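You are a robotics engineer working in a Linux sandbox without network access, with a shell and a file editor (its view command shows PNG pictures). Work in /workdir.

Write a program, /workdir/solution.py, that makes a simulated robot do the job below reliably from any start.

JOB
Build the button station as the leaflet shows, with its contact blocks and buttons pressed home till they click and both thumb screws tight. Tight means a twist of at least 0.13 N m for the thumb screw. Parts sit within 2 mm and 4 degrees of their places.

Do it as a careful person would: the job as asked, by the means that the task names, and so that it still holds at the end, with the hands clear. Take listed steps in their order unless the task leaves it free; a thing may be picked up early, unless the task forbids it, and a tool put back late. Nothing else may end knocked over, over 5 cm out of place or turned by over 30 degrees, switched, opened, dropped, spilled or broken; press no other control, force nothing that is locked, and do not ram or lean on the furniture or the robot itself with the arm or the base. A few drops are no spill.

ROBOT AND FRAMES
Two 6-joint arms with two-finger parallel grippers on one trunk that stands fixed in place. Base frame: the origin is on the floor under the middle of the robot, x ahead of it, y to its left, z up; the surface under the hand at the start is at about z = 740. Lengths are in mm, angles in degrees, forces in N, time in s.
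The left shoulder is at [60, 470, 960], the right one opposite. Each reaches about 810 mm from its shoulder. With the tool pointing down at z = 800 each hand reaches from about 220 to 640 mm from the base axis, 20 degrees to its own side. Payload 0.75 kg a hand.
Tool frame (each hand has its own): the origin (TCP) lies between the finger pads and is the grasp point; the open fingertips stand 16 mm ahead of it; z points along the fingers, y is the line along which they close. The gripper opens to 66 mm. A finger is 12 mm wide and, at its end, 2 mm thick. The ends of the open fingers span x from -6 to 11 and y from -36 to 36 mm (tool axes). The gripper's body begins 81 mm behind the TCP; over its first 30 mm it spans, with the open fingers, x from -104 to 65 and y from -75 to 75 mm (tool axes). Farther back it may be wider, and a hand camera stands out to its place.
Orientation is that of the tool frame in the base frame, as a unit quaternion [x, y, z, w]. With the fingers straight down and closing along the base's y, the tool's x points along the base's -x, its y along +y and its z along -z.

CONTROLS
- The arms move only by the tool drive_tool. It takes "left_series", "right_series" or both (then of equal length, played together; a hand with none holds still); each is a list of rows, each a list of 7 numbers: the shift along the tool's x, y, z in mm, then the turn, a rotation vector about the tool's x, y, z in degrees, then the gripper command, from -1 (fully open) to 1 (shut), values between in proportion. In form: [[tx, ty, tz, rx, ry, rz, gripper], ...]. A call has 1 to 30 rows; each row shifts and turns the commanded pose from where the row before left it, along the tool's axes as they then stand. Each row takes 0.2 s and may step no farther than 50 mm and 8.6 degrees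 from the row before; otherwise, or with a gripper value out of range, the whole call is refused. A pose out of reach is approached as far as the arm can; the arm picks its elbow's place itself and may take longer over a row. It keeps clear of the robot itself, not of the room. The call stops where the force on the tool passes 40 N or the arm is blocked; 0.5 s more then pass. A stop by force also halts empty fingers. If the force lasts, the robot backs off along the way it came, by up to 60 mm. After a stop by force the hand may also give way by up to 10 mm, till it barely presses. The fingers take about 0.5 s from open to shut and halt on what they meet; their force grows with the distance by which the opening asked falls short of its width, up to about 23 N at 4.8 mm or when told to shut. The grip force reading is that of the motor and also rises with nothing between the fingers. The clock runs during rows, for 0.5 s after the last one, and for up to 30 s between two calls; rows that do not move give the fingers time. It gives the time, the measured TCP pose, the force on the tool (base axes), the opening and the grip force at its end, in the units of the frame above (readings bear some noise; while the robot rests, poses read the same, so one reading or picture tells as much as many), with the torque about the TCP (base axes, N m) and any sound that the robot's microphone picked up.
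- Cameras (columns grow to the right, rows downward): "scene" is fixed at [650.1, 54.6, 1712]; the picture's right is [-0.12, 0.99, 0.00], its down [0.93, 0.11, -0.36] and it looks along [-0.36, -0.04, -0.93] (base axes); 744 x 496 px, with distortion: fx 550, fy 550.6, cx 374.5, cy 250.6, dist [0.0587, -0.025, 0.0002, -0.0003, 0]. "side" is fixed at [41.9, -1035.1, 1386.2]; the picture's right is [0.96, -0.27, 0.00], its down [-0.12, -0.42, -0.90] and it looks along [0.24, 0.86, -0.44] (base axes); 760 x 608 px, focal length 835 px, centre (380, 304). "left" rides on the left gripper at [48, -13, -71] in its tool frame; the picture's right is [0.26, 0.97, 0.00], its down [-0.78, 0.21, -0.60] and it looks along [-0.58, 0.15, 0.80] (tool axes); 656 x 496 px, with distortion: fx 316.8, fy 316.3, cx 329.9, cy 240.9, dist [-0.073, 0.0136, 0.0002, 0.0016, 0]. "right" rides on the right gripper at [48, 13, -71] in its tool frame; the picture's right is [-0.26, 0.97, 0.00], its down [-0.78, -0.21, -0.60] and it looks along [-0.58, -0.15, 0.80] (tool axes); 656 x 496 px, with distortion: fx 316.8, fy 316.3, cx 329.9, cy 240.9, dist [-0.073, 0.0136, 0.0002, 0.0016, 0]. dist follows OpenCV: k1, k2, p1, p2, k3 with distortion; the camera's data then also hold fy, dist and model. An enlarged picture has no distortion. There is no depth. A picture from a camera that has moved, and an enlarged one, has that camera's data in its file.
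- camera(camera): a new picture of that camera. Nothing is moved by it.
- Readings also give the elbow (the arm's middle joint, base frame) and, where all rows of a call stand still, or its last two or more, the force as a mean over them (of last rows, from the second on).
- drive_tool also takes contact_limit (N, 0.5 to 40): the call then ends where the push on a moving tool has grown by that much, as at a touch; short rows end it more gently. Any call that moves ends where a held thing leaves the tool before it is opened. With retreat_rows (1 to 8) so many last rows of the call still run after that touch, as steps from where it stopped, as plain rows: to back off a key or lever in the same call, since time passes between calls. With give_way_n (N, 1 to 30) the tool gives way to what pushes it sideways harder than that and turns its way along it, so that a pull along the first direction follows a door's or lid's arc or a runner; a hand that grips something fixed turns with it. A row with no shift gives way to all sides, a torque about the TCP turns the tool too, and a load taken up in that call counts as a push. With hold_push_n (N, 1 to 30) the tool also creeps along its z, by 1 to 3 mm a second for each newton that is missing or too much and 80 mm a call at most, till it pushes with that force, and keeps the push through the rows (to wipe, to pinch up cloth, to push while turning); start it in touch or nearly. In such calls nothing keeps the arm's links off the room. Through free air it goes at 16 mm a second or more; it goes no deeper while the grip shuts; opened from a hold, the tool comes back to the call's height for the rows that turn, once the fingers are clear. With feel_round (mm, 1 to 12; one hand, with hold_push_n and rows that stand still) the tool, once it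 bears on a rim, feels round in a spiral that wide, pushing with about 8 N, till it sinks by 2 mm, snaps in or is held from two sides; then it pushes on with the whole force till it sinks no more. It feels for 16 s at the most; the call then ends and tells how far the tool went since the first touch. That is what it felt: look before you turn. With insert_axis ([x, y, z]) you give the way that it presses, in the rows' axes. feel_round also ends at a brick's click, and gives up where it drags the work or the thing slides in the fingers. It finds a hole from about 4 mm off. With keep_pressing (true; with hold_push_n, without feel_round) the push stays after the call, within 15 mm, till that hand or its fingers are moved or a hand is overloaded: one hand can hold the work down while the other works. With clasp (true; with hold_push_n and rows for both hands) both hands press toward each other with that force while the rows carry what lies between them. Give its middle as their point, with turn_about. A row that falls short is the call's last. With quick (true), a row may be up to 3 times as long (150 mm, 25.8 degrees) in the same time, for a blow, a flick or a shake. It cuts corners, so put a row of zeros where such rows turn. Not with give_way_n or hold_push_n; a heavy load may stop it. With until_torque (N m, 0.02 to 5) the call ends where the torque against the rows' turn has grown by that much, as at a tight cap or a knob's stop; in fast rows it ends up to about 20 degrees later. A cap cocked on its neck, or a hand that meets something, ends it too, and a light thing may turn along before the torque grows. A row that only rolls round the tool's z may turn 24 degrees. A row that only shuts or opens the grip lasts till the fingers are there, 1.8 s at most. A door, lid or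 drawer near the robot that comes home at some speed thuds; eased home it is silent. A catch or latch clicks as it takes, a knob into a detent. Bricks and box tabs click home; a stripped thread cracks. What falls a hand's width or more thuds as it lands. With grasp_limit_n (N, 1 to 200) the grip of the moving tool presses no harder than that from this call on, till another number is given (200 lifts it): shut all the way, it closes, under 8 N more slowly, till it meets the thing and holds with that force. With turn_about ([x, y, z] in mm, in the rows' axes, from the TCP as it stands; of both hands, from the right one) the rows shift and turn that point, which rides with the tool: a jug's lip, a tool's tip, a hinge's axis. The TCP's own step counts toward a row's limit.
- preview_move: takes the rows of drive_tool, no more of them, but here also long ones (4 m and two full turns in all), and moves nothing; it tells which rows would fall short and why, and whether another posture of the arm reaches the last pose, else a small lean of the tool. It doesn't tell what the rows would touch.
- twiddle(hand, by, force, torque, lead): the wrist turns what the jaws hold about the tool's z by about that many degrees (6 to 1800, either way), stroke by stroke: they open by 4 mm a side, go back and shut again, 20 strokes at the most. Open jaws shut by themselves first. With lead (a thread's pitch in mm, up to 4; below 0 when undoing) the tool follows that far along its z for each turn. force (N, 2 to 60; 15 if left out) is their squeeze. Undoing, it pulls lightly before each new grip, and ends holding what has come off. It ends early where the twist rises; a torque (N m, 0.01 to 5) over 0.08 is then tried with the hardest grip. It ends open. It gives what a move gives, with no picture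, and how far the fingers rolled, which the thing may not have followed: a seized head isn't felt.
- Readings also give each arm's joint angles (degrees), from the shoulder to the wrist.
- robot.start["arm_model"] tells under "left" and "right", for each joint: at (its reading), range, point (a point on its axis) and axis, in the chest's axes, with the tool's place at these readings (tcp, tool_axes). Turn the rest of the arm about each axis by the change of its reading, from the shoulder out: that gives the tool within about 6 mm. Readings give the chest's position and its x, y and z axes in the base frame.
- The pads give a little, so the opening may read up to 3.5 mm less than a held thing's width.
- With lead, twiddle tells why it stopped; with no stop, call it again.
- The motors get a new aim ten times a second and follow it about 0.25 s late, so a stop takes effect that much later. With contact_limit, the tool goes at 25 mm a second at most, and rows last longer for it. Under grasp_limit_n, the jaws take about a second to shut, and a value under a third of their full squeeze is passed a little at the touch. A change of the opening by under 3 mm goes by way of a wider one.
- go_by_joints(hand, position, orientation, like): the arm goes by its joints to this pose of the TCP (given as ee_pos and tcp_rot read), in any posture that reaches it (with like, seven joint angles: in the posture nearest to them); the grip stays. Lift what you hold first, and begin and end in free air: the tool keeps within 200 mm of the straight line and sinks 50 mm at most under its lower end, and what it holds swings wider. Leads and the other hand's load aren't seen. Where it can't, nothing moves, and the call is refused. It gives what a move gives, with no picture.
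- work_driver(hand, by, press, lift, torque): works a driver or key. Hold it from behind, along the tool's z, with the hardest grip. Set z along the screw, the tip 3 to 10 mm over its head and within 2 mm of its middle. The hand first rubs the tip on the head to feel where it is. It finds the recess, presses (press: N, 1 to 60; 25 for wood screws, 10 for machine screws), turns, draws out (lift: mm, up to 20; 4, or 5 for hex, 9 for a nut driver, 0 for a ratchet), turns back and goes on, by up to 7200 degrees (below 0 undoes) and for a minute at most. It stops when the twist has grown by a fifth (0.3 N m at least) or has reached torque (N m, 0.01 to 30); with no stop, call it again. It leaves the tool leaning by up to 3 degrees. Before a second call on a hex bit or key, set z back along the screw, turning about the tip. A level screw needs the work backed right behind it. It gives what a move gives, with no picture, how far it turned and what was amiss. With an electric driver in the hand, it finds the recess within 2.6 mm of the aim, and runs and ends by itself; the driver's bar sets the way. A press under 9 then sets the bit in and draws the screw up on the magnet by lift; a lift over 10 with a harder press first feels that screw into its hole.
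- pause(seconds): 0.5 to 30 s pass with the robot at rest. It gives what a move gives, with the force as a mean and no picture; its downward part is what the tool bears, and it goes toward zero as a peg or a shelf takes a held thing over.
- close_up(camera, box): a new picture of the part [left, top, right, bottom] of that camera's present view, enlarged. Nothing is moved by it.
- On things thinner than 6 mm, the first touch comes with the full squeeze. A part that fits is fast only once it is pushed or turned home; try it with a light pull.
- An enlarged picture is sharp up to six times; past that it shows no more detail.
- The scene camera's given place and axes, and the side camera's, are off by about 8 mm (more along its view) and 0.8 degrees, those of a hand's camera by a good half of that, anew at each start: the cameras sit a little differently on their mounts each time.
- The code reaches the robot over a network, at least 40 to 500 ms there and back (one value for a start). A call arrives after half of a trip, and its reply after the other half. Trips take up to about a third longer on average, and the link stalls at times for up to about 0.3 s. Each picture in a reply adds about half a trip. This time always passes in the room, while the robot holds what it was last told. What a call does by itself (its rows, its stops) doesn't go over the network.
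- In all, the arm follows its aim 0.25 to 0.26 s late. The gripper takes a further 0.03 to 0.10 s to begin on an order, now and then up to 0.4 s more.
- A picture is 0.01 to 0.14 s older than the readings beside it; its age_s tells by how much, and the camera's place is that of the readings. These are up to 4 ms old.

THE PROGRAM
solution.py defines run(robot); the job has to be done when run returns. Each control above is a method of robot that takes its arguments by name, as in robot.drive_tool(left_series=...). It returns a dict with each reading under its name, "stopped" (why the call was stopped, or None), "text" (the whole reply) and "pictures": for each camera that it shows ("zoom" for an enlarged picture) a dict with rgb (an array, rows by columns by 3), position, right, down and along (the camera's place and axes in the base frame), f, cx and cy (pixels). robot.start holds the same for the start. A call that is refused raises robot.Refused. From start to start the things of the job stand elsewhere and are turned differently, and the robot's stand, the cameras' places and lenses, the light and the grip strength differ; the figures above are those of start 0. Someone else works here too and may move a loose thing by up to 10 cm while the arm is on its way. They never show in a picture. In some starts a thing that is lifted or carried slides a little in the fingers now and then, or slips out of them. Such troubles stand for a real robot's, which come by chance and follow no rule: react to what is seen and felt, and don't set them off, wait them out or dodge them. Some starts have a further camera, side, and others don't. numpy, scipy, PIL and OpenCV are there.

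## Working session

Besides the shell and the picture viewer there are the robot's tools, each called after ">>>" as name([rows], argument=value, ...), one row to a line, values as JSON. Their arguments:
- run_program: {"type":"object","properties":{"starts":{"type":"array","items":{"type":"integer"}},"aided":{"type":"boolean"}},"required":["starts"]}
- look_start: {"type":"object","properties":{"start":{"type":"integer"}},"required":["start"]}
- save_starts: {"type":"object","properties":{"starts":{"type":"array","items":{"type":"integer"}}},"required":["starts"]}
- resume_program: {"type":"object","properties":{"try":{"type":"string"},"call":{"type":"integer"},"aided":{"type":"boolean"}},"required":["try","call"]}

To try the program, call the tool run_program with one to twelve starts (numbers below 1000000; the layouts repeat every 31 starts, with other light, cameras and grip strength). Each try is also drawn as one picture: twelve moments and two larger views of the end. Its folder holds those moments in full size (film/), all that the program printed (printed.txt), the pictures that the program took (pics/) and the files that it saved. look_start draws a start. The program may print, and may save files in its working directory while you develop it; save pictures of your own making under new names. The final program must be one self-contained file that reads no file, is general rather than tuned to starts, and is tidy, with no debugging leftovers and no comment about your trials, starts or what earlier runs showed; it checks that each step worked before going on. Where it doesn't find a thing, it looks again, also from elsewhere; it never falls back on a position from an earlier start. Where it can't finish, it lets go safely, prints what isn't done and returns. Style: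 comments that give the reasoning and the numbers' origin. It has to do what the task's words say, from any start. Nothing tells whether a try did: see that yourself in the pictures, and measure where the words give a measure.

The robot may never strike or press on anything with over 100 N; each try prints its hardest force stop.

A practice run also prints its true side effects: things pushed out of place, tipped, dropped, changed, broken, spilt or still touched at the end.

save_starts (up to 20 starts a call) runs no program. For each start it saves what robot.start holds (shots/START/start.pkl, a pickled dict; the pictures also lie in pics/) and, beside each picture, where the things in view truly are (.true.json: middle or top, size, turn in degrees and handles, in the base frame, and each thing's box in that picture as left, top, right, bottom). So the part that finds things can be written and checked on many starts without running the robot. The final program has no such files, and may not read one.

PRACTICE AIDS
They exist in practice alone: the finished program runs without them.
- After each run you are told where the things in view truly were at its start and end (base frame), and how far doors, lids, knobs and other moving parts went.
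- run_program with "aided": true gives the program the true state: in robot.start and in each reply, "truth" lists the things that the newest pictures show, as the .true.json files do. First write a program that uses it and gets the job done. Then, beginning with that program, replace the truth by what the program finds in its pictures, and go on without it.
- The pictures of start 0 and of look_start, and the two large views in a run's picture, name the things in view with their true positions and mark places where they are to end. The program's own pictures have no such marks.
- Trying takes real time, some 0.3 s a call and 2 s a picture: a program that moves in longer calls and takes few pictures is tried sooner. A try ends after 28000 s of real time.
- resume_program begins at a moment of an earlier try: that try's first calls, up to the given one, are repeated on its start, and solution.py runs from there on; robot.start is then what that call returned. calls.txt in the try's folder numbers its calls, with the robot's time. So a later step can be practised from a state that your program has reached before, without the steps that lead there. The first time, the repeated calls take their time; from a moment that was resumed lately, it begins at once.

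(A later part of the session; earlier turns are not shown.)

```bash
cd /workdir; cat src/e_world.py
```

```text
# ----------------------------------------------------------------------------------------------
# What is known of the room: where the board, the cameras and the hands truly are, and the parts
# ----------------------------------------------------------------------------------------------

class Part:
    def __init__(self, name, kind, colour):
        self.name, self.kind, self.colour = name, kind, colour
        self.meshes = kind.meshes[colour]
        self.pose = None        # where it lies loose, if that is known
        self.checked = False    # whether that pose comes from a close look
        self.sought = False     # whether it has been looked for everywhere, in vain
        self.seat = None        # its pose in the station's frame, once it is there
        self.presses = 0        # how often it has been pressed there without a click
        self.done = False

    @property
    def centre(self):
        return apply(self.pose, self.kind.centre)


class World:
    """The arms' readings are off by a fixed angle at each joint, the cameras sit askew and the
    board lies loose. All of that is one state x with covariance P, which every picture of the
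    board narrows, as in a Kalman filter."""

    BOARD, BASE, SCENE = slice(0, 3), slice(3, 6), slice(6, 12)
    JOINTS = {"left": slice(12, 18), "right": slice(24, 30)}
    MOUNT = {"left": slice(18, 24), "right": slice(30, 36)}
    # Standard deviations at the start. The base has under a millimetre of play in its cleats.
    ARM_DOUBT = [1.0, 0.35, 0.35, 2.4, 1.5, 2.6, 3.8, 3.8, 3.8, 0.35, 0.35, 0.35]
    DOUBT = np.r_[15, 15, 1.5, 0.4, 0.4, 0.2, 6, 6, 6, 0.6, 0.6, 0.6, ARM_DOUBT, ARM_DOUBT]
    JITTER = np.array([0.25, 0.25, 0.25, 0.06, 0.06, 0.06])     # of a hand's camera, each picture

    def __init__(self, robot):
        self.robot, self.gains, self.gaps = robot, {}, {}
        self.x, self.P = np.zeros(36), np.diag(self.DOUBT ** 2)
        self.leaflet = self.table_edge = None
        self.heard = ""         # the sounds during the present step
        self.blocks = [Part(f"{c} contact block", BLOCK, c) for c in SLOT_Y]
        self.cover = Part("cover", COVER, "cover")
        self.screws = [Part(f"{n} thumb screw", SCREW, "black") for n in ("first", "second")]
        self.buttons = [Part(f"{c} button", MUSHROOM if c == "red" else BUTTON, c) for c in SLOT_Y]
        self.parts = [*self.blocks, self.cover, *self.screws, *self.buttons]

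    def board(self, x=None):
        v = (self.x if x is None else x)[self.BOARD]
        return pose(rot(Z * v[2]), [v[0], v[1], 0])

    def station(self, x=None):
        v = (self.x if x is None else x)[self.BASE]
        return self.board(x) @ pose(rot(Z * v[2]), STATION + [v[0], v[1], 0])

    def mount(self, side, x=None):
        return MOUNT[side] @ twist((self.x if x is None else x)[self.MOUNT[side]])

    def camera(self, picture, x):
        side = picture.camera
        if side == "scene":
            return nudge(picture.told, x[self.SCENE])
        return forward(side, picture.q + x[self.JOINTS[side]]) @ self.mount(side, x)

    def fixed(self, x=None):
        """The board, the base and what is built into it, as (meshes, pose)."""
        S = self.station(x)
        return ([(BOARD, self.board(x)), (BASE, S)]
                + [(p.meshes, S @ p.seat) for p in self.parts if p.seat is not None])

    def loose(self, but=None):
        return ([(p.meshes, p.pose) for p in self.parts if p.pose is not None and p is not but]
                + [(LEAFLET, T) for T in [self.leaflet] if T is not None])

    def fingers(self, picture, x=None):
        """Both wedges and then their rear parts, in the frame of the camera that rides with them."""
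        if picture.camera == "scene":
            return []
        T = inv(self.mount(picture.camera, x))
        return [(FINGERS[s][k], T @ shift(Y * s * picture.gap / 2)) for k in (0, 1) for s in (1, -1)]

    def backdrop(self, picture, things):
        C = inv(picture.pose)
        return self.fingers(picture) + [(meshes, C @ T) for meshes, T in things]

    def shoot(self, camera, box=None):
        reply = (self.robot.camera(camera=camera) if box is None
                 else self.robot.close_up(camera=camera, box=[int(v) for v in box]))
        return self.develop(camera, reply["pictures"][camera if box is None else "zoom"])

    def develop(self, camera, data):
        picture = Picture(data, self.gains.get(camera))
        picture.camera = camera
        if camera in SIDE:
            picture.q = inverse(camera, picture.told @ inv(MOUNT[camera]))
            picture.gap = self.gaps[camera]
        picture.pose = self.camera(picture, self.x)
        return picture

    def balance(self, picture):
        """Take the camera's brightness and colour cast from the blue mat."""
        uv = picture.grid(9)
        _, paint, _ = picture.draw(self.backdrop(picture, self.fixed()), uv)
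        seen = picture.at(uv, picture.raw)[paint == MATERIALS.index("mat")]
        seen = seen[(seen[:, 2] > 1.15 * seen[:, 0]) & (seen[:, 2] > 0.2)]
        if len(seen) > 60:
            self.gains[picture.camera] = np.median(seen, 0) / PAINT["mat"]
            picture.set_gain(self.gains[picture.camera])

    def loosen(self, part, doubt):
        self.P[part, part] += np.diag(np.square(doubt))

    def learn(self, picture, search=False, fingers=False, held=None):
        """Fit the state to the edges of the fixed things, or of the fingers. True if they fit."""
        jitter = self.JITTER * (0.1 if picture.camera == "scene" else 1)
        if picture.camera in SIDE and not fingers:
            # The joints' errors change a little with posture and load.
            self.loosen(self.JOINTS[picture.camera], np.full(6, 0.03))
        L = np.linalg.cholesky(self.P)
        others = self.loose()

        def place(z):
            x = self.x + L @ z[:36]
            C = inv(self.camera(picture, x) @ twist(z[36:] * jitter))
            own = self.fingers(picture, x) + ([held] if held else [])
            room = [(meshes, C @ T) for meshes, T in self.fixed(x) + others]
            return [own + room if fingers else room + own]

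        fit = Fit([picture], place, 42, 2 if fingers else len(self.fixed()), spacing=8)
        (fit.search() if search else fit).refine((12, 8, 5, 3) if search else (7, 4, 3))
        good = fit.support > 0.3 and fit.count > (130 if search and not fingers else 15) and fit.x @ fit.x < 40
        self.last_fit = fit
        if good:
            self.x = self.x + L @ fit.x[:36]
            self.P = L @ inv(fit.information)[:36, :36] @ L.T + 1e-8 * np.eye(36)
            picture.pose = self.camera(picture, self.x) @ twist(fit.x[36:] * jitter)
        return good

    def find_board(self, picture):
        """The mat is the one large blue patch on the grey table."""
        step = 5
        x, y = np.meshgrid(np.arange(190, 800, step), np.arange(-700, 700, step))
        uv = picture.pixel(np.stack([x, y, 0 * x + BOARD_Z], -1))
        seen, inside = picture.at(uv, picture.raw) + 0.03, picture.contains(uv)
        blue = np.log(seen[..., 2] / seen[..., 0])
        blue = np.clip(blue - np.percentile(blue[inside], 35), 0, 0.25) - 0.125
        share = cv2.blur(blue * inside, tuple((2 * BOARD_HALF / step).astype(int).tolist()),
                         borderType=cv2.BORDER_CONSTANT)
        self.x[self.BOARD] = x.flat[share.argmax()], y.flat[share.argmax()], 0
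        self.loosen(self.BOARD, self.DOUBT[self.BOARD])
        self.balance(picture)
        return self.learn(picture, search=True)

    def find_leaflet(self, picture):
        """Slide and turn the leaflet behind the board till its red dots fall on red."""
        red = np.maximum(picture.rgb[..., 0] - picture.rgb[..., 1:].max(-1) - 0.08, 0)
        scale = picture.f / (picture.pose[2, 3] - TABLE_Z)
        best = np.r_[self.x[0] + 205, self.x[1], 0]
        for reach, blur in (([45, 180, 14], 7), ([8, 9, 2.5], 3)):
            tries = best + reach * np.stack(np.meshgrid(
                *(np.linspace(-1, 1, n) for n in (15, 55, 15))), -1).reshape(225, 55, 3)
            a = np.radians(tries[..., 2])
            soft = cv2.GaussianBlur(red, (0, 0), blur * scale)
            score = sum(np.sqrt(picture.at(picture.pixel(np.stack(
                [tries[..., 0] + u * np.cos(a) - v * np.sin(a), tries[..., 1] + u * np.sin(a) + v * np.cos(a),
                 0 * a + TABLE_Z + w], -1)), soft)) for u, v, w in LEAFLET_DOTS)
            best = tries.reshape(-1, 3)[score.argmax()]
        self.leaflet = pose(rot(Z * best[2]), [best[0], best[1], TABLE_Z])
```

```bash
cd /workdir; cat src/h_arm.py; cat src/a_geom.py
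```

```text
# ----------------------------------------------------------------------------------------------
# Moving an arm. All poses here are true ones; the readings' offsets are taken off on the way out.
# ----------------------------------------------------------------------------------------------

class Trouble(Exception):
    """A step did not go as it should."""


class Arm:
    """Each soft joint rests SAG below its aim and trails it by DRAG, in the way it last moved
    (its lean). Rows are steps from the robot's last command, so that is tracked as `aim`."""

    SAG = np.array([0, 1.2, 0.45, 0, 0, 0])
    DRAG = np.array([0.12, 0.62, 0.38, 0.15, 0.15, 0.13])
    # N mm for each degree that a joint is held back from its aim, measured against a fixed stop.
    STIFFNESS = np.array([750, 4600, 4000, 180, 650, 180.0])
    ROLL_FRICTION = 0.7     # degrees by which the last joint may trail with nothing to turn

    def __init__(self, world, side):
        self.world, self.side, self.robot = world, side, world.robot
        self.opening, self.lean, self.aim = OPEN, np.zeros(6), None
        # What it carries, the tool's pose in that part's frame, and the opening as it was taken.
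        self.part, self.hold, self.held_gap = None, None, 0.0
        self.parked = False
        self.note(self.robot.start)

    def note(self, reply):
        self.q = np.delete(reply[f"{self.side}_joint angles"], 2)
        self.gap = self.world.gaps[self.side] = reply[f"{self.side}_finger_gap"]
        self.torque = np.array(reply[f"{self.side}_torque"])
        return reply

    @property
    def offsets(self):
        return self.world.x[World.JOINTS[self.side]]

    @property
    def tool(self):
        return forward(self.side, self.q + self.offsets)

    def joints(self, T):
        return inverse(self.side, T) - self.offsets

    def aimed(self):
        """The joints' aims. After a stop they can only be guessed from where the joints rest."""
        if self.aim is None:
            self.aim = forward(self.side, self.q - self.SAG + self.DRAG * self.lean)
        return inverse(self.side, self.aim)

    def within_reach(self, T):
        """Raised, a stretched arm may fall short; it then draws in a little."""
        for _ in range(100):
            if inverse(self.side, T)[2] > 15:
                break
            T = shift(3 * unit((shoulder(self.side) - apply(T, -HAND_LENGTH * Z)) * [1, 1, 0])) @ T
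        return T

    def upright(self, R, point):
        """The pose rolled like R with the fingers' ends at a point; a stretched arm has to lean."""
        T = pose(align(R[:, 2], -Z) @ R, point)
        lean = unit(np.cross(Z, shoulder(self.side) - point))
        poses = [nudge(T, np.r_[0, 0, 0, a * lean]) @ shift(-FINGER_END * Z) for a in range(15)]
        return next((S for S in poses if self.joints(S)[2] > 25), poses[-1])

    def jump(self, q):
        """Go by joints, through free air. That also sets the command to a known pose."""
        lean, aim = np.where(np.abs(q - self.q) > 2, np.sign(q - self.q), 0), forward(self.side, q - self.SAG)
        try:
            reply = self.note(self.robot.go_by_joints(
                hand=self.side, position=aim[:3, 3].tolist(), like=np.insert(q, 2, 0).tolist(),
                orientation=Rotation.from_matrix(aim[:3, :3]).as_quat().tolist()))
        except self.robot.Refused:
            return False
        self.lean, self.aim = lean, None if reply["stopped"] else aim
        return not reply["stopped"]

    def send(self, rows):
        """Drive the tool; gives the reason if the robot stopped short."""
        grip = 1 - 2 * self.opening / OPEN
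        rows = [[*map(float, row), grip] for row in rows]
        self.parked = False
        try:
            reply = self.note(self.robot.drive_tool(**{f"{self.side}_series": rows}))
        except self.robot.Refused as refusal:
            self.aim = None
            raise Trouble(f"a move of the {self.side} arm was refused: {refusal}") from None
        self.world.heard += str(reply.get("heard") or "")
        if reply["stopped"] or "out of reach" in reply["text"]:
            self.aim = None
        if self.part and self.gap < min(self.held_gap / 2, 3):
            lost, self.part = self.part, None
            raise Trouble(f"the {lost.name} has left the jaws")
        return reply["stopped"]

    def steer(self, aims, step):
        """Move the joints' aims through these angles, straight from each to the next, step mm a row."""
        if not np.isfinite(aims).all():
            raise Trouble(f"the {self.side} arm cannot reach where it has to go")
        rows = []
        for aim in aims:
            goal = forward(self.side, aim)
            whole = untwist(inv(self.aim) @ goal)
            n = int(max(norm(whole[:3]) / step, norm(whole[3:]) / min(8.2, step / 2))) + 1
            stations = [self.aim @ twist(whole * k / n) for k in range(n + 1)]
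            rows += [untwist(inv(a) @ b) for a, b in zip(stations, stations[1:])]
            self.aim = goal
        for k in range(0, len(rows), 30):
            stopped = self.send(rows[k:k + 30])
            if stopped:
                return stopped

    def follow(self, path, step=42, pushes=None):
        """Go through these joint readings; gives the reason if the robot stopped short.

        pushes: by how much more the joints are to aim at each of them, to bear on something.
        """
        aim, last, aims = self.aimed(), self.q, []
        for q, push in zip(path, np.zeros_like(path) if pushes is None else pushes):
            lean = np.where(np.abs(q - last) > 0.02, np.sign(q - last), self.lean)
            slack = self.DRAG * (lean - self.lean)
            # The slack of joints that turn back is taken up first, so that all start together.
            if np.abs(slack[1:3]).max() > 0.3 and pushes is None:
                aims.append(aim + slack)
            aim, self.lean, last = aim + slack + q - last, lean, q
            aims.append(aim + push)
        return self.steer(aims, step)

    def rise(self, height):
        """Move straight up."""
        path = [self.within_reach(shift(z * Z) @ self.tool) for z in np.linspace(0, height, 4)[1:]]
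        return self.follow(self.joints(np.array(path)), 16)

    def roll(self, by):
        """Turn the last joint alone; gives the twist (N m) that it then has beyond its friction."""
        self.aimed()
        n = int(abs(by) / 24) + 1
        self.aim = self.aim @ turn(by * Z)
        if self.send([[0, 0, 0, 0, 0, by / n]] * n):
            raise Trouble(f"the {self.side} hand was stopped as it turned")
        self.lean[5] = np.sign(by) * SIDE[self.side]
        return (self.lean[5] * (self.aimed() - self.q)[5] - self.ROLL_FRICTION) * self.STIFFNESS[5] / 1000

    def rates(self, q, point):
        """How a point of the tool moves and turns for a degree of each joint."""
        here, *near = (forward(self.side, q + self.offsets + d) @ shift(point)
                       for d in np.vstack([0 * q, 0.01 * np.eye(6)]))
        return np.column_stack([np.r_[T[:3, 3] - here[:3, 3], rotvec(T @ inv(here))] for T in near]) * 100

    def toward(self, goal, point, q):
        """The readings, near q, that put a point of the tool where it is with the tool at goal.

        Waist and elbow stick and slip by several millimetres, so they stay as they are wherever
        the wrist can make up for it by leaning a degree or so.
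        """
        wanted = self.joints(goal)
        if np.isfinite(wanted).all():
            J = self.rates(wanted, point) * np.array([[10], [10], [10], [1], [1], [1.5]])
            for moving in ([1, 3, 4, 5], [0, 1, 3, 4, 5]):
                off = q - wanted
                off[moving] -= np.linalg.lstsq(J[:, moving], J @ off, rcond=None)[0]
                if norm(J @ off) < 1.7:
                    return wanted + off
        return wanted

    def creep(self, goal, point=PADS):
        """A short, exact move."""
        return self.follow([self.toward(goal, point, self.q)], 8)

    def run_up(self, q, point):
        """A resting joint stays put till its aim is 0.6 degrees off, and then leaps. After a longer
        way it stops where it should, so it first backs off, to the side that lifts the point."""
        shoulder_too = 0 != q[1] - self.q[1] < 0.8
        back = 1.3 * np.sign(self.rates(q, point)[2] + 0.3) * [0, shoulder_too, 0, 1, 1, 1]
        return self.follow([q + back, q], 8)

    def bear(self, steps, point):
        """Go through (tool pose, force) pairs, from free air. The arm is a spring, so the force is
        had by aiming beyond the pose; a hand that meets nothing goes that much too far."""
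        path, pushes = [self.q], []
        for T, force in steps:
            path.append(self.toward(T, point, path[-1]))
            pushes.append(self.rates(path[-1], point)[:3].T @ force * np.degrees(1) / self.STIFFNESS)
        return self.follow(path[1:], 8, pushes)

    def relax(self):
        """Aim each joint where it is, so that nothing springs when the jaws open."""
        self.lean = np.zeros(6)
        if self.aim is not None:
            self.steer([self.q - self.SAG], 20)

    def travel(self, goal):
        """Go to a pose by the joints' shortest way, raised over whatever lies between."""
        terrain, start, end = Terrain(self.world, self.part), self.q + self.offsets, inverse(self.side, goal)
        if not np.isfinite(end).all():
            raise Trouble(f"the {self.side} arm cannot reach where it has to go")
        fine = np.linspace(start, end, 60)
        poses = np.array([forward(self.side, q) for q in fine])
        load = [apply(inv(self.hold), self.part.kind.points)] if self.part else []
        need = np.maximum(16 - terrain.headroom(poses, max(self.gap, self.opening), load), 0)
        lift = np.minimum(np.maximum.accumulate(need), np.maximum.accumulate(need[::-1])[::-1])
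        # As few stations as rows are needed, each as high as its neighbourhood asks.
        rows = sum(max(norm(d[:3]) / 40, norm(d[3:]) / 7.6) for d in map(untwist, inv(poses[:-1]) @ poses[1:]))
        n = int(rows) + 1
        lift = maximum_filter1d(lift, 2 * (30 // n) + 1, mode="nearest")
        path = []
        for s in np.linspace(0, 1, n + 1):
            T = forward(self.side, start + s * (end - start))
            T[2, 3] += np.interp(s, np.linspace(0, 1, 60), lift)
            path.append(self.within_reach(T))
        path = path[int(lift[0] == 0):] + [goal] * int(lift[-1] > 0)
        stopped = self.follow(self.joints(np.array(path)))
        if stopped:
            raise Trouble(f"the {self.side} arm was stopped on its way: {stopped}")

    def grip(self, opening):
        self.opening = min(opening, OPEN)
        self.send([np.zeros(6)])

    def park(self):
        """High up beside the table's near corner, where it hides nothing from the scene camera."""
        if not self.parked:
            s = SIDE[self.side]
            goal = pose(rot(-20 * s * Z) @ rot(180 * Y), [260, -560 * s, 1080])
            if self.tool[2, 3] < 990 or not self.jump(self.joints(goal)):
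                self.travel(goal)
            self.parked = True

    def look(self):
        """A picture from this hand, which also tells better than the readings where the hand is."""
        world = self.world
        picture = world.shoot(self.side)
        self.q = picture.q
        held = self.part and (self.part.meshes, inv(self.hold @ world.mount(self.side)))
        picture.placed = world.learn(picture, held=held)
        if not picture.placed:
            # Either the board hardly shows, or it has been pushed.
            doubt = world.P.copy()
            world.loosen(World.BOARD, [4, 4, 0.7])
            picture.placed = world.learn(picture, search=True, held=held)
            world.P = world.P if picture.placed else doubt
        picture.tool = picture.pose @ inv(world.mount(self.side))
        return picture

    def viewpoints(self, point, distance):
        """Free poses from which this hand's camera has a point in the middle of its picture."""
        poses = np.array([turn(Z * yaw) @ turn(Y * (180 + pitch))
                          for yaw in range(0, 360, 20) for pitch in (-25, 0, 25)])
        poses[:, :3, 3] = point - (poses @ MOUNT[self.side] @ shift(distance * Z))[:, :3, 3]
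        free = Terrain(self.world, self.part).headroom(poses, OPEN) > 25
        return poses[free & (strain(self.joints(poses)) < 2)]

    def overlook(self, part, take):
        """Free poses from which to look at a part, the one most like the grasp first.

        The part is to show a little above the picture's middle, clear of the fingers.
        """
        middle = apply(part.pose, (part.kind.points.min(0) + part.kind.points.max(0)) / 2)
        sight = MOUNT[self.side] @ turn(17 * X)
        leans = [pose(align(take[:3, 2], unit(take[:3, 2] - k * Z)) @ take[:3, :3]) for k in (0, 2)]
        rolls = [turn(Z * yaw) @ leans[1] for yaw in (40, -40, 80, -80, 180)]
        rolls += [turn(Z * yaw) @ turn(Y * (180 + pitch)) for yaw in range(0, 360, 30) for pitch in (35, -35)]
        terrain, found = Terrain(self.world), []
        for R in leans + rolls:
            poses = np.array([shift(middle) @ R @ shift(-apply(sight, distance * Z))
                              for distance in (150, 175, 200, 230)])
            found += list(poses[(terrain.headroom(poses, OPEN) > 4) & (strain(self.joints(poses)) < 5)][:1])
        return found
from contextlib import suppress

import cv2
import numpy as np
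from scipy.ndimage import maximum_filter1d
from scipy.optimize import linear_sum_assignment
from scipy.spatial import ConvexHull, KDTree
from scipy.spatial.transform import Rotation

# ----------------------------------------------------------------------------------------------
# Poses (4 x 4 matrices, mm) and the arms' kinematics (degrees)
# ----------------------------------------------------------------------------------------------

X, Y, Z = np.eye(3)
inv = np.linalg.inv
norm = np.linalg.norm


def unit(v):
    return v / (norm(v, axis=-1, keepdims=True) + 1e-12)


def pose(R=None, p=(0, 0, 0)):
    T = np.eye(4)
    if R is not None:
        T[:3, :3] = R
    T[:3, 3] = p
    return T


def rot(v):
    """Rotation matrix of a rotation vector in degrees."""
    return cv2.Rodrigues(np.radians(np.asarray(v, float)))[0]


def rotvec(R):
    return Rotation.from_matrix(R[:3, :3]).as_rotvec(degrees=True)


def turn(v):
    return pose(rot(v))


def shift(p):
    return pose(None, p)


def twist(v):
    """Pose of six numbers: a shift, then a rotation vector."""
    return pose(rot(v[3:6]), v[:3])


def untwist(T):
    return np.r_[T[:3, 3], rotvec(T)]


def apply(T, points):
    return np.asarray(points, float) @ T[:3, :3].T + T[:3, 3]


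def apply_all(poses, points):
    return points @ np.swapaxes(poses[:, :3, :3], 1, 2) + poses[:, None, :3, 3]


def angle(a, b):
    return float(np.degrees(np.arccos(np.clip(unit(a) @ unit(b), -1, 1))))


def heading(v):
    return float(np.degrees(np.arctan2(v[1], v[0])))


def align(a, b):
    """The least rotation that takes direction a to direction b."""
    axis = np.cross(a, b)
    if norm(axis) < 1e-9:
        axis = np.cross(a, X if abs(a[0]) < 0.9 else Y)
    return rot(unit(axis) * angle(a, b))


def frame(y, z, p):
    return pose(np.column_stack([np.cross(y, z), y, z]), p)


def nudge(T, v):
    """T shifted by v[:3] and turned about its own origin by v[3:], both in the outer axes."""
    return pose(rot(v[3:6]) @ T[:3, :3], T[:3, 3] + v[:3])


# Link lengths and joint ranges are those of robot.start["arm_model"], turned back to zero angles.
# The left arm counts its three roll joints the other way round.
SIDE = {"left": -1, "right": 1}
ELBOW_OFFSET, UPPER_ARM, FOREARM, HAND_LENGTH = 59.55, 300.0, 300.0, 199.74
Q_LOW = np.array([-175, -104, 2, -175, -105, -175.0])
Q_HIGH = np.array([175, 70, 178, 175, 126, 175.0])


def shoulder(side):
    return np.array([60.0, -470.0 * SIDE[side], 960.0])


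def links(side, q):
    """The frames after each of the six joints; the last one stands at the TCP."""
    s = SIDE[side]
    steps = ((Z * s, shoulder(side)), (Y, 0 * X), (Y, [ELBOW_OFFSET, 0, UPPER_ARM]),
             (Z * s, FOREARM * Z), (Y, 0 * X), (Z * s, HAND_LENGTH * Z))
    T, frames = np.eye(4), []
    for (axis, origin), value in zip(steps, q):
        T = T @ pose(rot(axis * value), origin)
        frames.append(T)
    return frames


def forward(side, q):
    return links(side, q)[-1]


def inverse(side, T):
    """Joint angles for one tool pose or many, elbow up and wrist bent down; NaN out of reach."""
    s = SIDE[side]
    x, y, z = np.moveaxis(T[..., :3, 3] - HAND_LENGTH * T[..., :3, 2] - shoulder(side), -1, 0)
    upper, bend = np.hypot(ELBOW_OFFSET, UPPER_ARM), np.arctan2(ELBOW_OFFSET, UPPER_ARM)
    c = (x * x + y * y + z * z - upper ** 2 - FOREARM ** 2) / (2 * upper * FOREARM)
    e = np.arccos(np.where(np.abs(c) <= 1, c, np.nan))
    swing = np.arctan2(y, x)
    lift = (np.arctan2(np.hypot(x, y), z) - bend
            - np.arctan2(FOREARM * np.sin(e), upper + FOREARM * np.cos(e)))
    (cs, cp), (ss, sp) = np.cos([swing, lift + e + bend]), np.sin([swing, lift + e + bend])
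    # The tool's axes as seen from the forearm give the wrist's three angles.
    u, v, w = (np.einsum("i...,...ij->j...", np.array(axis), T[..., :3, :3])
               for axis in ((cs * cp, ss * cp, -sp), (-ss, cs, 0 * cs), (cs * sp, ss * sp, cp)))
    return np.degrees(np.stack([s * swing, lift, e + bend, s * np.arctan2(v[2], u[2]),
                                np.arccos(np.clip(w[2], -1, 1)), s * np.arctan2(w[1], -w[0])], -1))
```

```bash
cd /workdir; sed -n 1,300p src/i_job.py
```

```text
# ----------------------------------------------------------------------------------------------
# The job
# ----------------------------------------------------------------------------------------------

# How a part goes into its place, corner first: the corner of its lower edge (x, y), how far that
# is tipped down (degrees, along x and y), how far it is held back from its wall at first (mm),
# how deep the part goes (mm), and the force that presses it home (N). Blocks click at about 8 N.
# The cover goes over a rim and not into one, so its corner is held outward.
ENTRY = {BLOCK: ((17, 8.9), (3, 6), (2.6, 3.5), POCKET_TOP - FLOOR, 16),
         BUTTON: ((0, 10.8), (0, 6), (0, 1.5), 14, 16),
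         MUSHROOM: ((0, 10.8), (0, 6), (0, 1.5), 14, 16),
         COVER: ((29, 116), (5, 2.4), (-3.5, -3.5), RIM - LEDGE, 6)}
# A screw's tip stands this high when the thread takes, and this high when its collar is down.
STANDING, SEATED, PITCH = 14.0, 10.1, 0.8
STROKE = 330.0      # degrees; the last joint has 350
TIGHT = 0.13        # N m


class Job:
    def __init__(self, robot):
        self.robot, self.world = robot, World(robot)
        self.arms = {side: Arm(self.world, side) for side in SIDE}
        self.failed = {part: [] for part in self.world.parts}       # moves that went wrong
        self.misses, self.keep_free, self.stuck = 0, None, []

    def use(self, side):
        """One arm works at a time, while the other is parked."""
        for other in self.arms.values():
            if other.side != side:
                other.park()
        return self.arms.get(side)

    def prepare(self):
        """Find the board, and from it how each arm's readings and camera are off."""
        world, start = self.world, self.robot.start["pictures"]
        self.use(None)
        for _ in range(3):
            scene = world.shoot("scene")
            if world.find_board(scene):
                break
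        else:
            raise Trouble("the kit's board was not found")
        world.table_edge = world.x[0] + TABLE_EDGE
        world.balance(scene)
        world.find_leaflet(scene)
        # One fixed camera cannot tell its own shift from the board's as well as it seems to.
        world.P = np.diag(World.DOUBT ** 2)
        for side in SIDE:
            self.calibrate(self.use(side), world.develop(side, start[side]))
        self.use(None)
        scene = world.shoot("scene")
        world.learn(scene, search=True)
        world.table_edge = world.x[0] + TABLE_EDGE
        world.find_leaflet(scene)
        self.survey(scene)

    def calibrate(self, arm, picture):
        """Fit the fingers and the board in pictures from postures as unlike as can be."""
        world, used = self.world, []
        for _ in range(7):
            world.balance(picture)
            world.learn(picture, search=not used, fingers=True)
            if world.learn(picture, search=True):
                used.append(picture.q)
                world.balance(picture)
            if len(used) == 4:
                return
            spots = apply(world.board(), [[-30, y * SIDE[arm.side], BOARD_Z] for y in (-20, -120)])
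            poses = np.concatenate([arm.viewpoints(spot, 250) for spot in spots])
            poses = poses[poses[:, 2, 3] > BOARD_Z + 110]
            unlike = (arm.joints(poses)[:, None] - (used + [picture.q])) * [1, 1, 1, 1.5, 1, 0.4]
            arm.travel(poses[norm(unlike, axis=2).min(1).argmax()])
            picture = world.shoot(arm.side)
        raise Trouble(f"the {arm.side} hand's camera does not make out the board")

    def scene_tiles(self, scene):
        """Enlarged pictures, 300 mm high, that cover the board and the table round it."""
        for x in (-100, 115):
            for y in (-120, 120, -360, 360):
                centre = apply(inv(scene.pose) @ self.world.board(), [x, y, BOARD_Z])
                half = scene.f * 150 / centre[2] * scene.size / scene.size[1]
                uv = np.clip(scene.project(centre), half, scene.size - half)
                yield self.world.shoot("scene", np.r_[uv - half, uv + half])

    def survey(self, scene=None):
        """Find all loose parts anew, from the fixed camera."""
        world = self.world
        self.use(None)
        if scene is None:
            scene = world.shoot("scene")
            if not world.learn(scene):
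                world.find_board(scene)
            world.find_leaflet(scene)
        wanted = [p for p in world.parts if p.seat is None]
        for part in wanted:
            part.pose, part.checked = None, False
        share_out(world, [scene], [p for p in wanted if p.kind is COVER])
        share_out(world, self.scene_tiles(scene), [p for p in wanted if p.kind is not COVER])

    def search(self):
        """Parts that the fixed camera does not show are looked for with the hands' cameras."""
        world = self.world
        self.survey()
        parts = [p for p in world.parts if p.seat is None]
        for side, x, y in ((side, x, y) for y in (70, 270) for side in SIDE for x in (-100, 110)):
            missing = [p for p in parts if p.pose is None]
            if not missing:
                break
            arm = self.use(side)
            arm.opening = OPEN
            poses = arm.viewpoints(apply(world.board(), [x, -y * SIDE[side], BOARD_Z]), 240)
            if len(poses):
                arm.travel(poses[norm(arm.joints(poses) - arm.q, axis=1).argmin()])
                share_out(world, [arm.look()], missing)
        for part in parts:
            part.sought = part.pose is None

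    # -- Taking a part ---------------------------------------------------------------------------

    def examine(self, part, arm, take=None):
        """Look at the part from close by, with the hand that is to take it."""
        world, kind = self.world, part.kind
        arm.opening = OPEN
        if take is None:
            take = turn(heading(part.centre - shoulder(arm.side)) * Z) @ turn(160 * Y)
        things, point = world.fixed() + world.loose(but=part), part.centre
        for view in arm.overlook(part, take)[:2]:
            arm.travel(view)
            picture = arm.look()
            found = identify(world, picture, point, [kind], things, 14, (part.colour, part.pose))
            found = [f for f in found if f.plain and f.support > 0.33]
            mine = [f for f in found if f.colour == part.colour and f.score > found[0].score - 15]
            self.log_found(part, found)
            if mine:
                part.pose, part.checked, part.sought = kind.likest(mine[0].pose, part.pose), True, False
                return
            # Seen from afar, two colours may have been mixed up.
            for other in world.parts if found else []:
                if (other.kind, other.colour, other.seat is None) == (kind, found[0].colour, True):
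                    part.pose, other.pose, other.checked = other.pose, found[0].pose, True
                    return
            # It may have rolled or been moved, and show elsewhere in the picture.
            before, part.pose = part.pose, None
            share_out(world, [picture], [part])
            if part.pose is not None and norm(part.centre - point) > 10:
                return
            part.pose = before
        part.pose = None
        raise Trouble(f"the {part.name} is not where it was")

    def take(self, part, move):
        arm = self.use(move.side)
        arm.opening, part.checked = min(move.width + PLAY, OPEN), False
        arm.travel(shift(42 * Z) @ move.take)
        if any(arm.creep(shift(height * Z) @ move.take) for height in (26, 10, 0)):
            raise Trouble(f"the hand met something on its way to the {part.name}")
        # Now and then the shoulder or the elbow sticks some millimetres short.
        if norm((arm.tool - move.take)[:3, 3]) > 2.2:
            self.log_take(untwist(inv(move.take) @ arm.tool))
            arm.creep(move.take)
        tool = arm.tool
        self.log_take(untwist(inv(move.take) @ tool))
        arm.grip(0)
        # The pads give, so the opening reads a little less than the width.
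        if not max(move.width - 4, 1.2) < arm.gap < move.width + 3:
            raise Trouble(f"the jaws did not close on the {part.name} as they should")
        # The closing jaws have centred the part and turned it square to them.
        hold = inv(part.kind.likest(part.pose, move.take @ inv(move.grasp))) @ tool
        line, pads = move.grasp[:3, 1], apply(hold, PADS)
        pads -= line * ((pads - apply(move.grasp, PADS)) @ line)
        arm.hold = pose(align(hold[:3, 1], line) @ hold[:3, :3], pads) @ shift(-PADS)
        arm.part, arm.held_gap, part.pose = part, arm.gap, None

    def inspect(self, arm):
        """A picture that tells both where the hand is and how the part sits in it."""
        world, part = self.world, arm.part
        picture = arm.look()
        pads, held = inv(world.mount(arm.side)) @ shift(PADS), shift(-PADS) @ inv(arm.hold)
        behind = world.backdrop(picture, world.fixed() + world.loose())

        def fitted(doubt):
            return Fit([picture], lambda x: [[(part.meshes, pads @ twist(x * doubt) @ held)] + behind],
                       6, spacing=5, tolerance=22)

        # Most likely it sits as it did. But it may have slid or pivoted, or have been caught askew.
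        fit = fitted([0.5, 0.3, 0.5, 0.4, 0.7, 0.7]).refine((6, 4, 3))
        for doubt, enough in (([3.5, 0.3, 3.5, 0.7, 8, 1.5], 1), ([5, 1, 5, 7, 18, 9], 0.5)):
            if fit.support < enough:
                other = fitted(doubt).search().refine((10, 6, 4, 3))
                fit = other if other.support > fit.support + 0.15 else fit
        self.last = fit
        picture.shows_part = fit.support > 0.25
        if picture.shows_part:
            arm.hold = inv(world.mount(arm.side) @ fit.place(fit.x)[0][0][1])
        return picture

    def held_at(self, arm):
        """The held part's pose in the station's frame, by a picture."""
        picture = self.inspect(arm)
        if not picture.shows_part:
            raise Trouble(f"the {arm.part.name} does not show between the fingers")
        return inv(self.world.station()) @ picture.tool @ inv(arm.hold)

    def measure(self, arm, part, heights=(0,)):
        """See where a part that was put into the station is: at its seat, or that much higher."""
        world, seat = self.world, part.seat
        part.pose, part.seat = world.station() @ seat, None
        picture = arm.look()
        part.pose = world.station() @ seat
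        patch = patch_round(world, picture, part.centre, part.kind.radius + 6 + max(heights),
                            world.fixed() + world.loose(but=part))
        found = max((Sighting(patch, part.kind, part.colour, shift(height * Z) @ part.pose).refine(2, 1.9)
                     for height in heights), key=lambda f: f.score)
        self.last = found.fit
        self.log_measure(part, seat, found)
        if found.support < 0.3:
            part.pose = None
            raise Trouble(f"the {part.name} is not where it was put")
        part.pose = found.pose
        return picture

    # -- Putting a part down or in ---------------------------------------------------------------

    def line_up(self, arm, sight, tolerance, slack=(6, 4.5)):
        """Correct the hand by pictures. sight() gives the tool's pose, the pose that it should have
        and the point of it that matters most. slack: by how much it may stay too high and too low.

        Gives the turn and shift from where the tool is to where the joints' readings put it.
        """
        for tries in range(10):
            tool, wanted, point = sight()
            error = arm.tool @ inv(tool)
            change = arm.toward(error @ wanted, point, arm.q) - arm.q
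            rates = arm.rates(arm.q, point)[:3]
            # The shoulder cannot make small steps, and a little more or less height is harmless.
            change[1] *= not -slack[0] < rates[2, 1] * change[1] < slack[1]
            miss = norm(rates @ change)
            self.log_aim(apply(wanted, point) - apply(tool, point), np.r_[miss, change])
            if miss < tolerance + 0.12 * tries:
                return error
            # The wrist stops within about 0.7 mm by chance, so half of a small miss is not to be chased.
            if arm.run_up(arm.q + change * (0.6 if miss < 2 else 1), point):
                break
        raise Trouble(f"the {arm.side} hand could not be lined up")

    def aim(self, arm, goal, point, tolerance):
        """Line the held part up with the pose goal(); `point` of it matters most."""
        part, planned = arm.part, arm.hold @ shift(PADS)

        def sight():
            picture = self.inspect(arm)
            if not (picture.placed and picture.shows_part):
                raise Trouble(f"the picture does not show both the {part.name} and its place")
            slid = untwist(inv(planned) @ arm.hold @ shift(PADS))
            if norm(slid[:3]) > 5 or norm(slid[3:]) > 10:
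                raise Trouble(f"the {part.name} has slid in the jaws")
            wanted = part.kind.likest(goal(), picture.tool @ inv(arm.hold))
            return picture.tool, wanted @ arm.hold, apply(inv(arm.hold), point)

        return self.line_up(arm, sight, tolerance)

    def release(self, arm):
        """Open a little and rise straight up."""
        arm.relax()
        arm.part = None
        arm.grip(arm.gap + PLAY + 1)
        if arm.rise(45):
            raise Trouble(f"the {arm.side} hand did not come clear")
        # The board is light and gives a little whenever something on it is pushed.
        self.world.loosen(World.BOARD, [1, 1, 0.2])
        self.world.loosen(World.BASE, [0.3, 0.3, 0.15])

    def set_down(self, arm, goal):
        part, planned = arm.part, arm.hold
        arm.travel(shift(25 * Z) @ goal @ planned)
        tool = self.inspect(arm).tool
        error = arm.tool @ inv(tool)
        # The hand keeps to the pose that was found free, however the part has turned in it.
        lying = goal @ planned @ inv(arm.hold)
        drop = apply(lying, part.kind.points)[:, 2].min() - apply(goal, part.kind.points)[:, 2].min()
        tool = error @ shift(-min(drop, 3) * Z) @ goal @ planned
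        arm.bear([(shift(8 * Z) @ tool, 0 * Z), (tool, -2 * Z)], PADS)
        part.pose = shift(-drop * Z) @ lying
        self.release(arm)

    def enter(self, arm, seat):
        """Put the held part into its place in the station.

        The fits are within tenths of a millimetre, finer than the arm can aim; and as it gives
        way sideways at 0.1 N/mm, it cannot slide a part round in search of a hole either. So the
        part is tipped till one corner dips in anywhere, pushed to that corner's walls and righted.
        """
        world, part = self.world, arm.part
        corner, tilt, back, depth, press = ENTRY[part.kind]
        # Tipped toward the shoulder, the hand has less far to reach.
        signs = np.sign(apply(inv(world.station() @ seat), shoulder(arm.side)))[:2]
        corner, tilt, back = (np.r_[signs * v, 0] for v in (corner, tilt, back))
```

```bash
cd /workdir; sed -n 300,600p src/i_job.py
```

```text
        def at(height, held_back, tipped):
            return (world.station() @ seat @ shift(corner - held_back * back + height * Z)
                    @ turn(tipped * np.cross(Z, tilt)) @ shift(-corner))

        # It is lined up just above the base's rim, or the cover.
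        hover = max(depth, RIM - seat[2, 3]) + 7
        arm.travel(at(hover + 14, 1, 1) @ arm.hold)
        error = self.aim(arm, lambda: at(hover, 1, 1), corner, 0.9)
        push = (world.station() @ seat)[:3, :3] @ np.sign(back)
        # The first step is held for a while, as the shoulder is slower than the wrist.
        steps = 3 * [(at(depth - 1.6, 1, 1), -3 * Z)] + [
            (at(depth - 2.5, 0, 1), 2 * push - 3 * Z), (at(depth - 3, 0, 1), 2.5 * push - 3 * Z),
            (at(depth - 4.5, 0, 0), 1.5 * push - 5 * Z), (at(0, 0, 0), -6 * Z), (at(0, 0, 0), -press * Z)]
        arm.bear([(error @ T @ arm.hold, force) for T, force in steps], apply(inv(arm.hold), corner))
        clicked = "snap" in world.heard and part.kind is not COVER
        self.log_enter(arm, seat)
        if not clicked and (inv(seat) @ self.held_at(arm))[2, 3] > 0.7 * depth:
            raise Trouble(f"the {part.name} has missed its place")
        part.seat, part.done, part.presses = seat, clicked, 0
        self.release(arm)

    def claim(self, part):
        """Note it if a part stands in its place, for pulling it out could lift the whole station.

        Gives how much too high it stands then. The cover is 6 mm high while it sits on the rim.
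        """
        if part.pose is not None and part.kind is not SCREW:
            seat, points = self.seat(part), part.kind.points
            seen = part.kind.likest(inv(self.world.station()) @ part.pose, seat)
            off = apply(seen, points) - apply(seat, points)
            highest = 3 if part.kind is COVER else ENTRY[part.kind][3] - 1
            if off[:, 2].max() < highest and np.abs(off[:, :2]).max() < 4:
                part.pose, part.seat = None, seat
                return off[:, 2].mean()

    def hover(self, point):
        """Bring the nearer hand upright over a point, its last joint in the middle of its range."""
        arm = self.use(min(SIDE, key=lambda side: norm(shoulder(side) - point)))
        q = arm.joints(arm.upright(rot(180 * Y), point)) * [1, 1, 1, 1, 1, 0]
        arm.opening = 45
        arm.travel(arm.upright(forward(arm.side, q + arm.offsets)[:3, :3], point + 30 * Z))
        return arm

    def press_home(self, part):
        """Look at a part that has not clicked, and press on it with shut fingers if it should."""
        world, tip = self.world, np.array([PADS[0], 0, FINGER_END])
        top = part.seat[:3, 3] + part.kind.points[:, 2].max() * Z
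        arm = self.hover(apply(world.station(), top + 5 * Z))
        picture = self.measure(arm, part, np.arange(0, ENTRY[part.kind][3] + 1, 3))
        height = self.claim(part)
        if height is None:
            raise Trouble(f"the {part.name} does not stand in its place")
        # The cover has no latch; and a part that is down and does not click again is home.
        part.done = part.kind is COVER or part.presses >= 2 and height < 1.2
        if part.done:
            return
        if part.presses > 5:
            raise Trouble(f"the {part.name} does not click")
        tool = arm.upright(picture.tool[:3, :3], apply(world.station(), top)) @ shift(-PADS[0] * X)
        tool = arm.tool @ inv(picture.tool) @ tool
        arm.grip(0)
        arm.creep(shift((height + 18) * Z) @ tool, tip)
        arm.run_up(arm.toward(shift((height + 10) * Z) @ tool, tip, arm.q), tip)
        arm.bear([(shift((height + 2) * Z) @ tool, -3 * Z), (tool, -(22 + 2 * part.presses) * Z)], tip)
        part.done, part.presses = "snap" in world.heard, part.presses + 1
        arm.relax()
        arm.rise(35)

    def stand(self, arm, seat):
        """Put the held screw through the cover and let it drop into its insert."""
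        world, part = self.world, arm.part

        def at(height):
            return world.station() @ shift((height - seat[2, 3]) * Z) @ seat

        # The last bit is by the shoulder alone, as the wrist would leap; so the tip waits on that arc.
        arm.travel(at(COVER_TOP + 22) @ arm.hold)
        arc = arm.rates(arm.q, apply(inv(arm.hold), 0 * Z))[:3, 1]
        error = self.aim(arm, lambda: shift(arc * 8 / arc[2]) @ at(COVER_TOP), 0 * Z, 0.5)
        tip = apply(inv(arm.hold), 0 * Z)
        above = apply(inv(error @ at(COVER_TOP)) @ arm.tool, tip)[2]
        q = arm.q - (above + 3) / arc[2] * np.eye(6)[1]
        arm.follow([q, arm.toward(error @ at(COVER_TOP - 8) @ arm.hold, tip, q)], 5)
        reached = self.held_at(arm)
        self.log_stand(reached)
        if reached[2, 3] > COVER_TOP - 3.5 or norm(reached[:2, 3] - seat[:2, 3]) > 3:
            raise Trouble(f"the {part.name} has missed its hole")
        arm.creep(error @ at(seat[2, 3]) @ arm.hold, apply(inv(arm.hold), 0 * Z))
        part.seat = shift([0, seat[1, 3], STANDING])
        self.release(arm)

    def tighten(self, screw):
        """Turn a standing screw home in strokes of the last joint, with the hand upright over it."""
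        world, y, wide = self.world, screw.seat[1, 3], 19.5 + PLAY + 1
        # The fingers' ends reach to 2 mm short of the head's underside.
        arm = self.hover(apply(world.station() @ screw.seat, 48 * Z))

        def sight():
            picture = self.measure(arm, screw)
            height = screw.pose[2, 3] - BOARD_Z
            if height > STANDING + 4:
                raise Trouble(f"the {screw.name} does not stand in its insert")
            ends, screw.pose, screw.seat = screw.centre - 4 * Z, None, shift([0, y, height])
            return picture.tool, arm.upright(picture.tool[:3, :3], ends), 12 * Z

        def shut():
            arm.grip(0)
            if not 16 < arm.gap < 22:
                raise Trouble(f"the jaws did not close on the head of the {screw.name}")

        def proof():
            """The highest twist before the pads slip. They grip best on the head's flats, which
            come every 30 degrees. The joint's lag and the torque reading must both bear it out."""
            shut()
            highest = max(min(arm.roll(3), -arm.torque @ arm.tool[:3, 2] - 0.03) for _ in range(10))
            arm.grip(wide)
            arm.roll(-30)
            self.log_twist(highest)
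            return highest

        tool = sight()[1]
        if arm.creep(shift(12 * Z) @ tool) or arm.creep(tool):
            raise Trouble(f"the hand met something on its way to the {screw.name}")
        proofs = []
        for _ in range(14):
            self.line_up(arm, sight, 1.0, (2.5, 3.5))
            arm.opening = wide
            arm.roll(-STROKE / 2)
            shut()
            # Jaws that turn on round a tight head roll off it, so only the first turns are quick.
            turned = np.clip((screw.seat[2, 3] - SEATED - 0.8) / PITCH * 360, 20, STROKE)
            felt = arm.roll(turned)
            while turned <= STROKE - 20 and felt < 0.09 and arm.gap > 17:
                felt, turned = arm.roll(20), turned + 20
            arm.grip(wide)
            arm.roll(STROKE / 2 - turned)
            self.log_twist(felt, turned)
            if felt >= 0.09 and screw.seat[2, 3] < SEATED + 1.8:
                proofs += [proof(), proof()]
            # Two good readings will do, and so will many that are only just good.
            if sum(p > TIGHT + 0.03 for p in proofs) >= 2 or sum(p > TIGHT for p in proofs) >= 5:
                screw.seat, screw.done = shift([0, y, SEATED]), True
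                return self.release(arm)
        raise Trouble(f"the {screw.name} does not come tight")

    # -- The whole -------------------------------------------------------------------------------

    def seat(self, part):
        """Where a part is to be let go, in the station's frame."""
        if part.kind is COVER:
            return shift(LEDGE * Z)
        if part.kind is not SCREW:
            return shift([0, SLOT_Y[part.colour], FLOOR if part.kind is BLOCK else COVER_TOP - 14])
        taken = [s.seat[1, 3] for s in self.world.screws if s.seat is not None]
        where = self.holder.tool if part.pose is None else part.pose
        near = (inv(self.world.station()) @ where)[1, 3]
        return shift([0, min((y for y in SCREW_Y if y not in taken), key=lambda y: abs(y - near)), 20])

    @property
    def holder(self):
        return next((arm for arm in self.arms.values() if arm.part), None)

    def choose(self, parts):
        """The part that is easiest to take; or another that is in its way and is worth moving."""
        def effort(part):
            planner = Planner(self.world, part)
            costs, tools = planner.start(self.failed[part])
            costs = costs + planner.costs
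            return costs.min(), tools.reshape(-1, 4, 4)[costs.argmin()]

        efforts = {part: effort(part)[0] - part.checked * 3 for part in parts}
        part = chosen = min(efforts, key=efforts.get)
        least = efforts[part]
        for other in self.world.parts if least > 2 * TRANSFER_COST else []:
            if other not in parts + self.stuck and other.pose is not None and norm(other.centre - part.centre) < 250:
                kept, other.pose = other.pose, None
                (eased, tool), other.pose = effort(part), kept
                eased += effort(other)[0] + TRANSFER_COST - other.checked * 3
                if eased < least:
                    hand = apply(tool, np.vstack([BODY, both_fingers(np.vstack([TIP, HEEL]), OPEN)]))
                    chosen, least, self.keep_free = other, eased, hand[hand[:, 2] < BOARD_Z + 75]
        return chosen

    def advance(self, parts):
        """Do the one thing that comes next, whatever has happened so far."""
        world, arm = self.world, self.holder
        for part in parts:
            self.claim(part)
        standing = [p for p in parts if p.seat is not None]
        if standing and not arm:
            return (self.tighten if standing[0].kind is SCREW else self.press_home)(standing[0])
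        if not arm:
            lost = [p for p in world.parts if p.seat is None and p.pose is None]
            if any(not p.sought for p in lost) or all(p in lost for p in parts):
                self.search()
                if all(p.pose is None for p in parts):
                    raise Trouble("a part is nowhere to be seen")
                return
            parts = [p for p in parts if p.pose is not None]
        part = arm.part if arm else self.choose(parts)
        seat = self.seat(part)
        # A hold that has failed again and again is given up, and the part taken anew.
        aside = self.keep_free if part not in parts else [0 * Z] if arm and self.misses > 3 else None
        move = Planner(world, part, arm).next_move(world.station() @ seat, self.failed[part], aside)
        self.log_move(part, move)
        if move is None and arm:
            return self.let_go(arm)
        if move is None and part not in parts:
            return self.stuck.append(part)
        if move is None and not part.checked:
            return self.examine(part, self.use(min(SIDE, key=lambda side: norm(shoulder(side) - part.centre))))
        if move is None:
            part.pose = None
            raise Trouble(f"no way was found to take the {part.name}")
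        if not arm:
            if not part.checked:
                return self.examine(part, self.use(move.side), move.take)
            self.failed[part].append(move)
            self.take(part, move)
            arm, self.misses = self.holder, 0
        self.misses += 1
        if move.final:
            seat = part.kind.likest(seat, inv(world.station()) @ move.goal)
            (self.stand if part.kind is SCREW else self.enter)(arm, seat)
        else:
            self.set_down(arm, move.goal)
        self.failed[part] = []

    def let_go(self, arm):
        """Lay the held part, as it hangs, on the nearest level place that has room for it."""
        part = arm.part
        hanging = arm.tool @ inv(arm.hold)
        goals = [part.kind.resting(hanging[:3, :3], spot[:2], spot[2]) for spot, _ in Terrain(self.world).spots()]
        costs = Planner(self.world, part).cost(arm.side, shift(6 * Z) @ np.array(goals) @ arm.hold,
                                               np.full(len(goals), arm.gap))
        if np.isfinite(costs.min()):
            return self.set_down(arm, goals[costs.argmin()])
        self.release(arm)

    def recover(self):
        """Get each hand clear of whatever it was at, and its command in step with its joints."""
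        for arm in self.arms.values():
            for step in (arm.relax, lambda: arm.grip(0 if arm.part else max(arm.gap + PLAY, 30)),
                         lambda: arm.rise(np.clip(BOARD_Z + 130 - arm.tool[2, 3], 5, 50)),
                         lambda: arm.jump(arm.q)):
                if not arm.parked:
                    with suppress(Trouble):
                        step()

    def build(self):
        """The leaflet's steps in their order; within a step the parts go in as they come."""
        world = self.world
        self.prepare()
        for parts in (world.blocks, [world.cover], world.screws, world.buttons):
            troubles = 0
            for _ in range(40 + 20 * len(parts)):
                world.heard = ""
                try:
                    self.advance([p for p in parts if not p.done])
                except Trouble as trouble:
                    self.log_trouble(trouble)
                    troubles += 1
                    self.recover()
                # A pop is a latch that has let go again, and there is no telling which.
                for part in parts if "pop" in world.heard else []:
                    part.done, part.presses = part.done and part.kind in (COVER, SCREW), 0
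                if all(p.done for p in parts) or troubles > 16 + 4 * len(parts):
                    break
            if not all(p.done for p in parts):
                raise Trouble("too much went wrong")

    def finish(self):
        if self.holder:
            with suppress(Trouble):
                self.let_go(self.holder)
        for arm in self.arms.values():
            with suppress(Trouble):
                arm.park()


def run(robot):
    job = Job(robot)
    try:
        job.build()
    except Trouble as trouble:
        print(f"Given up: {trouble}.")
        job.recover()
    job.finish()
    left = [part.name for part in job.world.parts if not part.done]
    print(f"Not done: {', '.join(left)}." if left else "The button station is built.")
```

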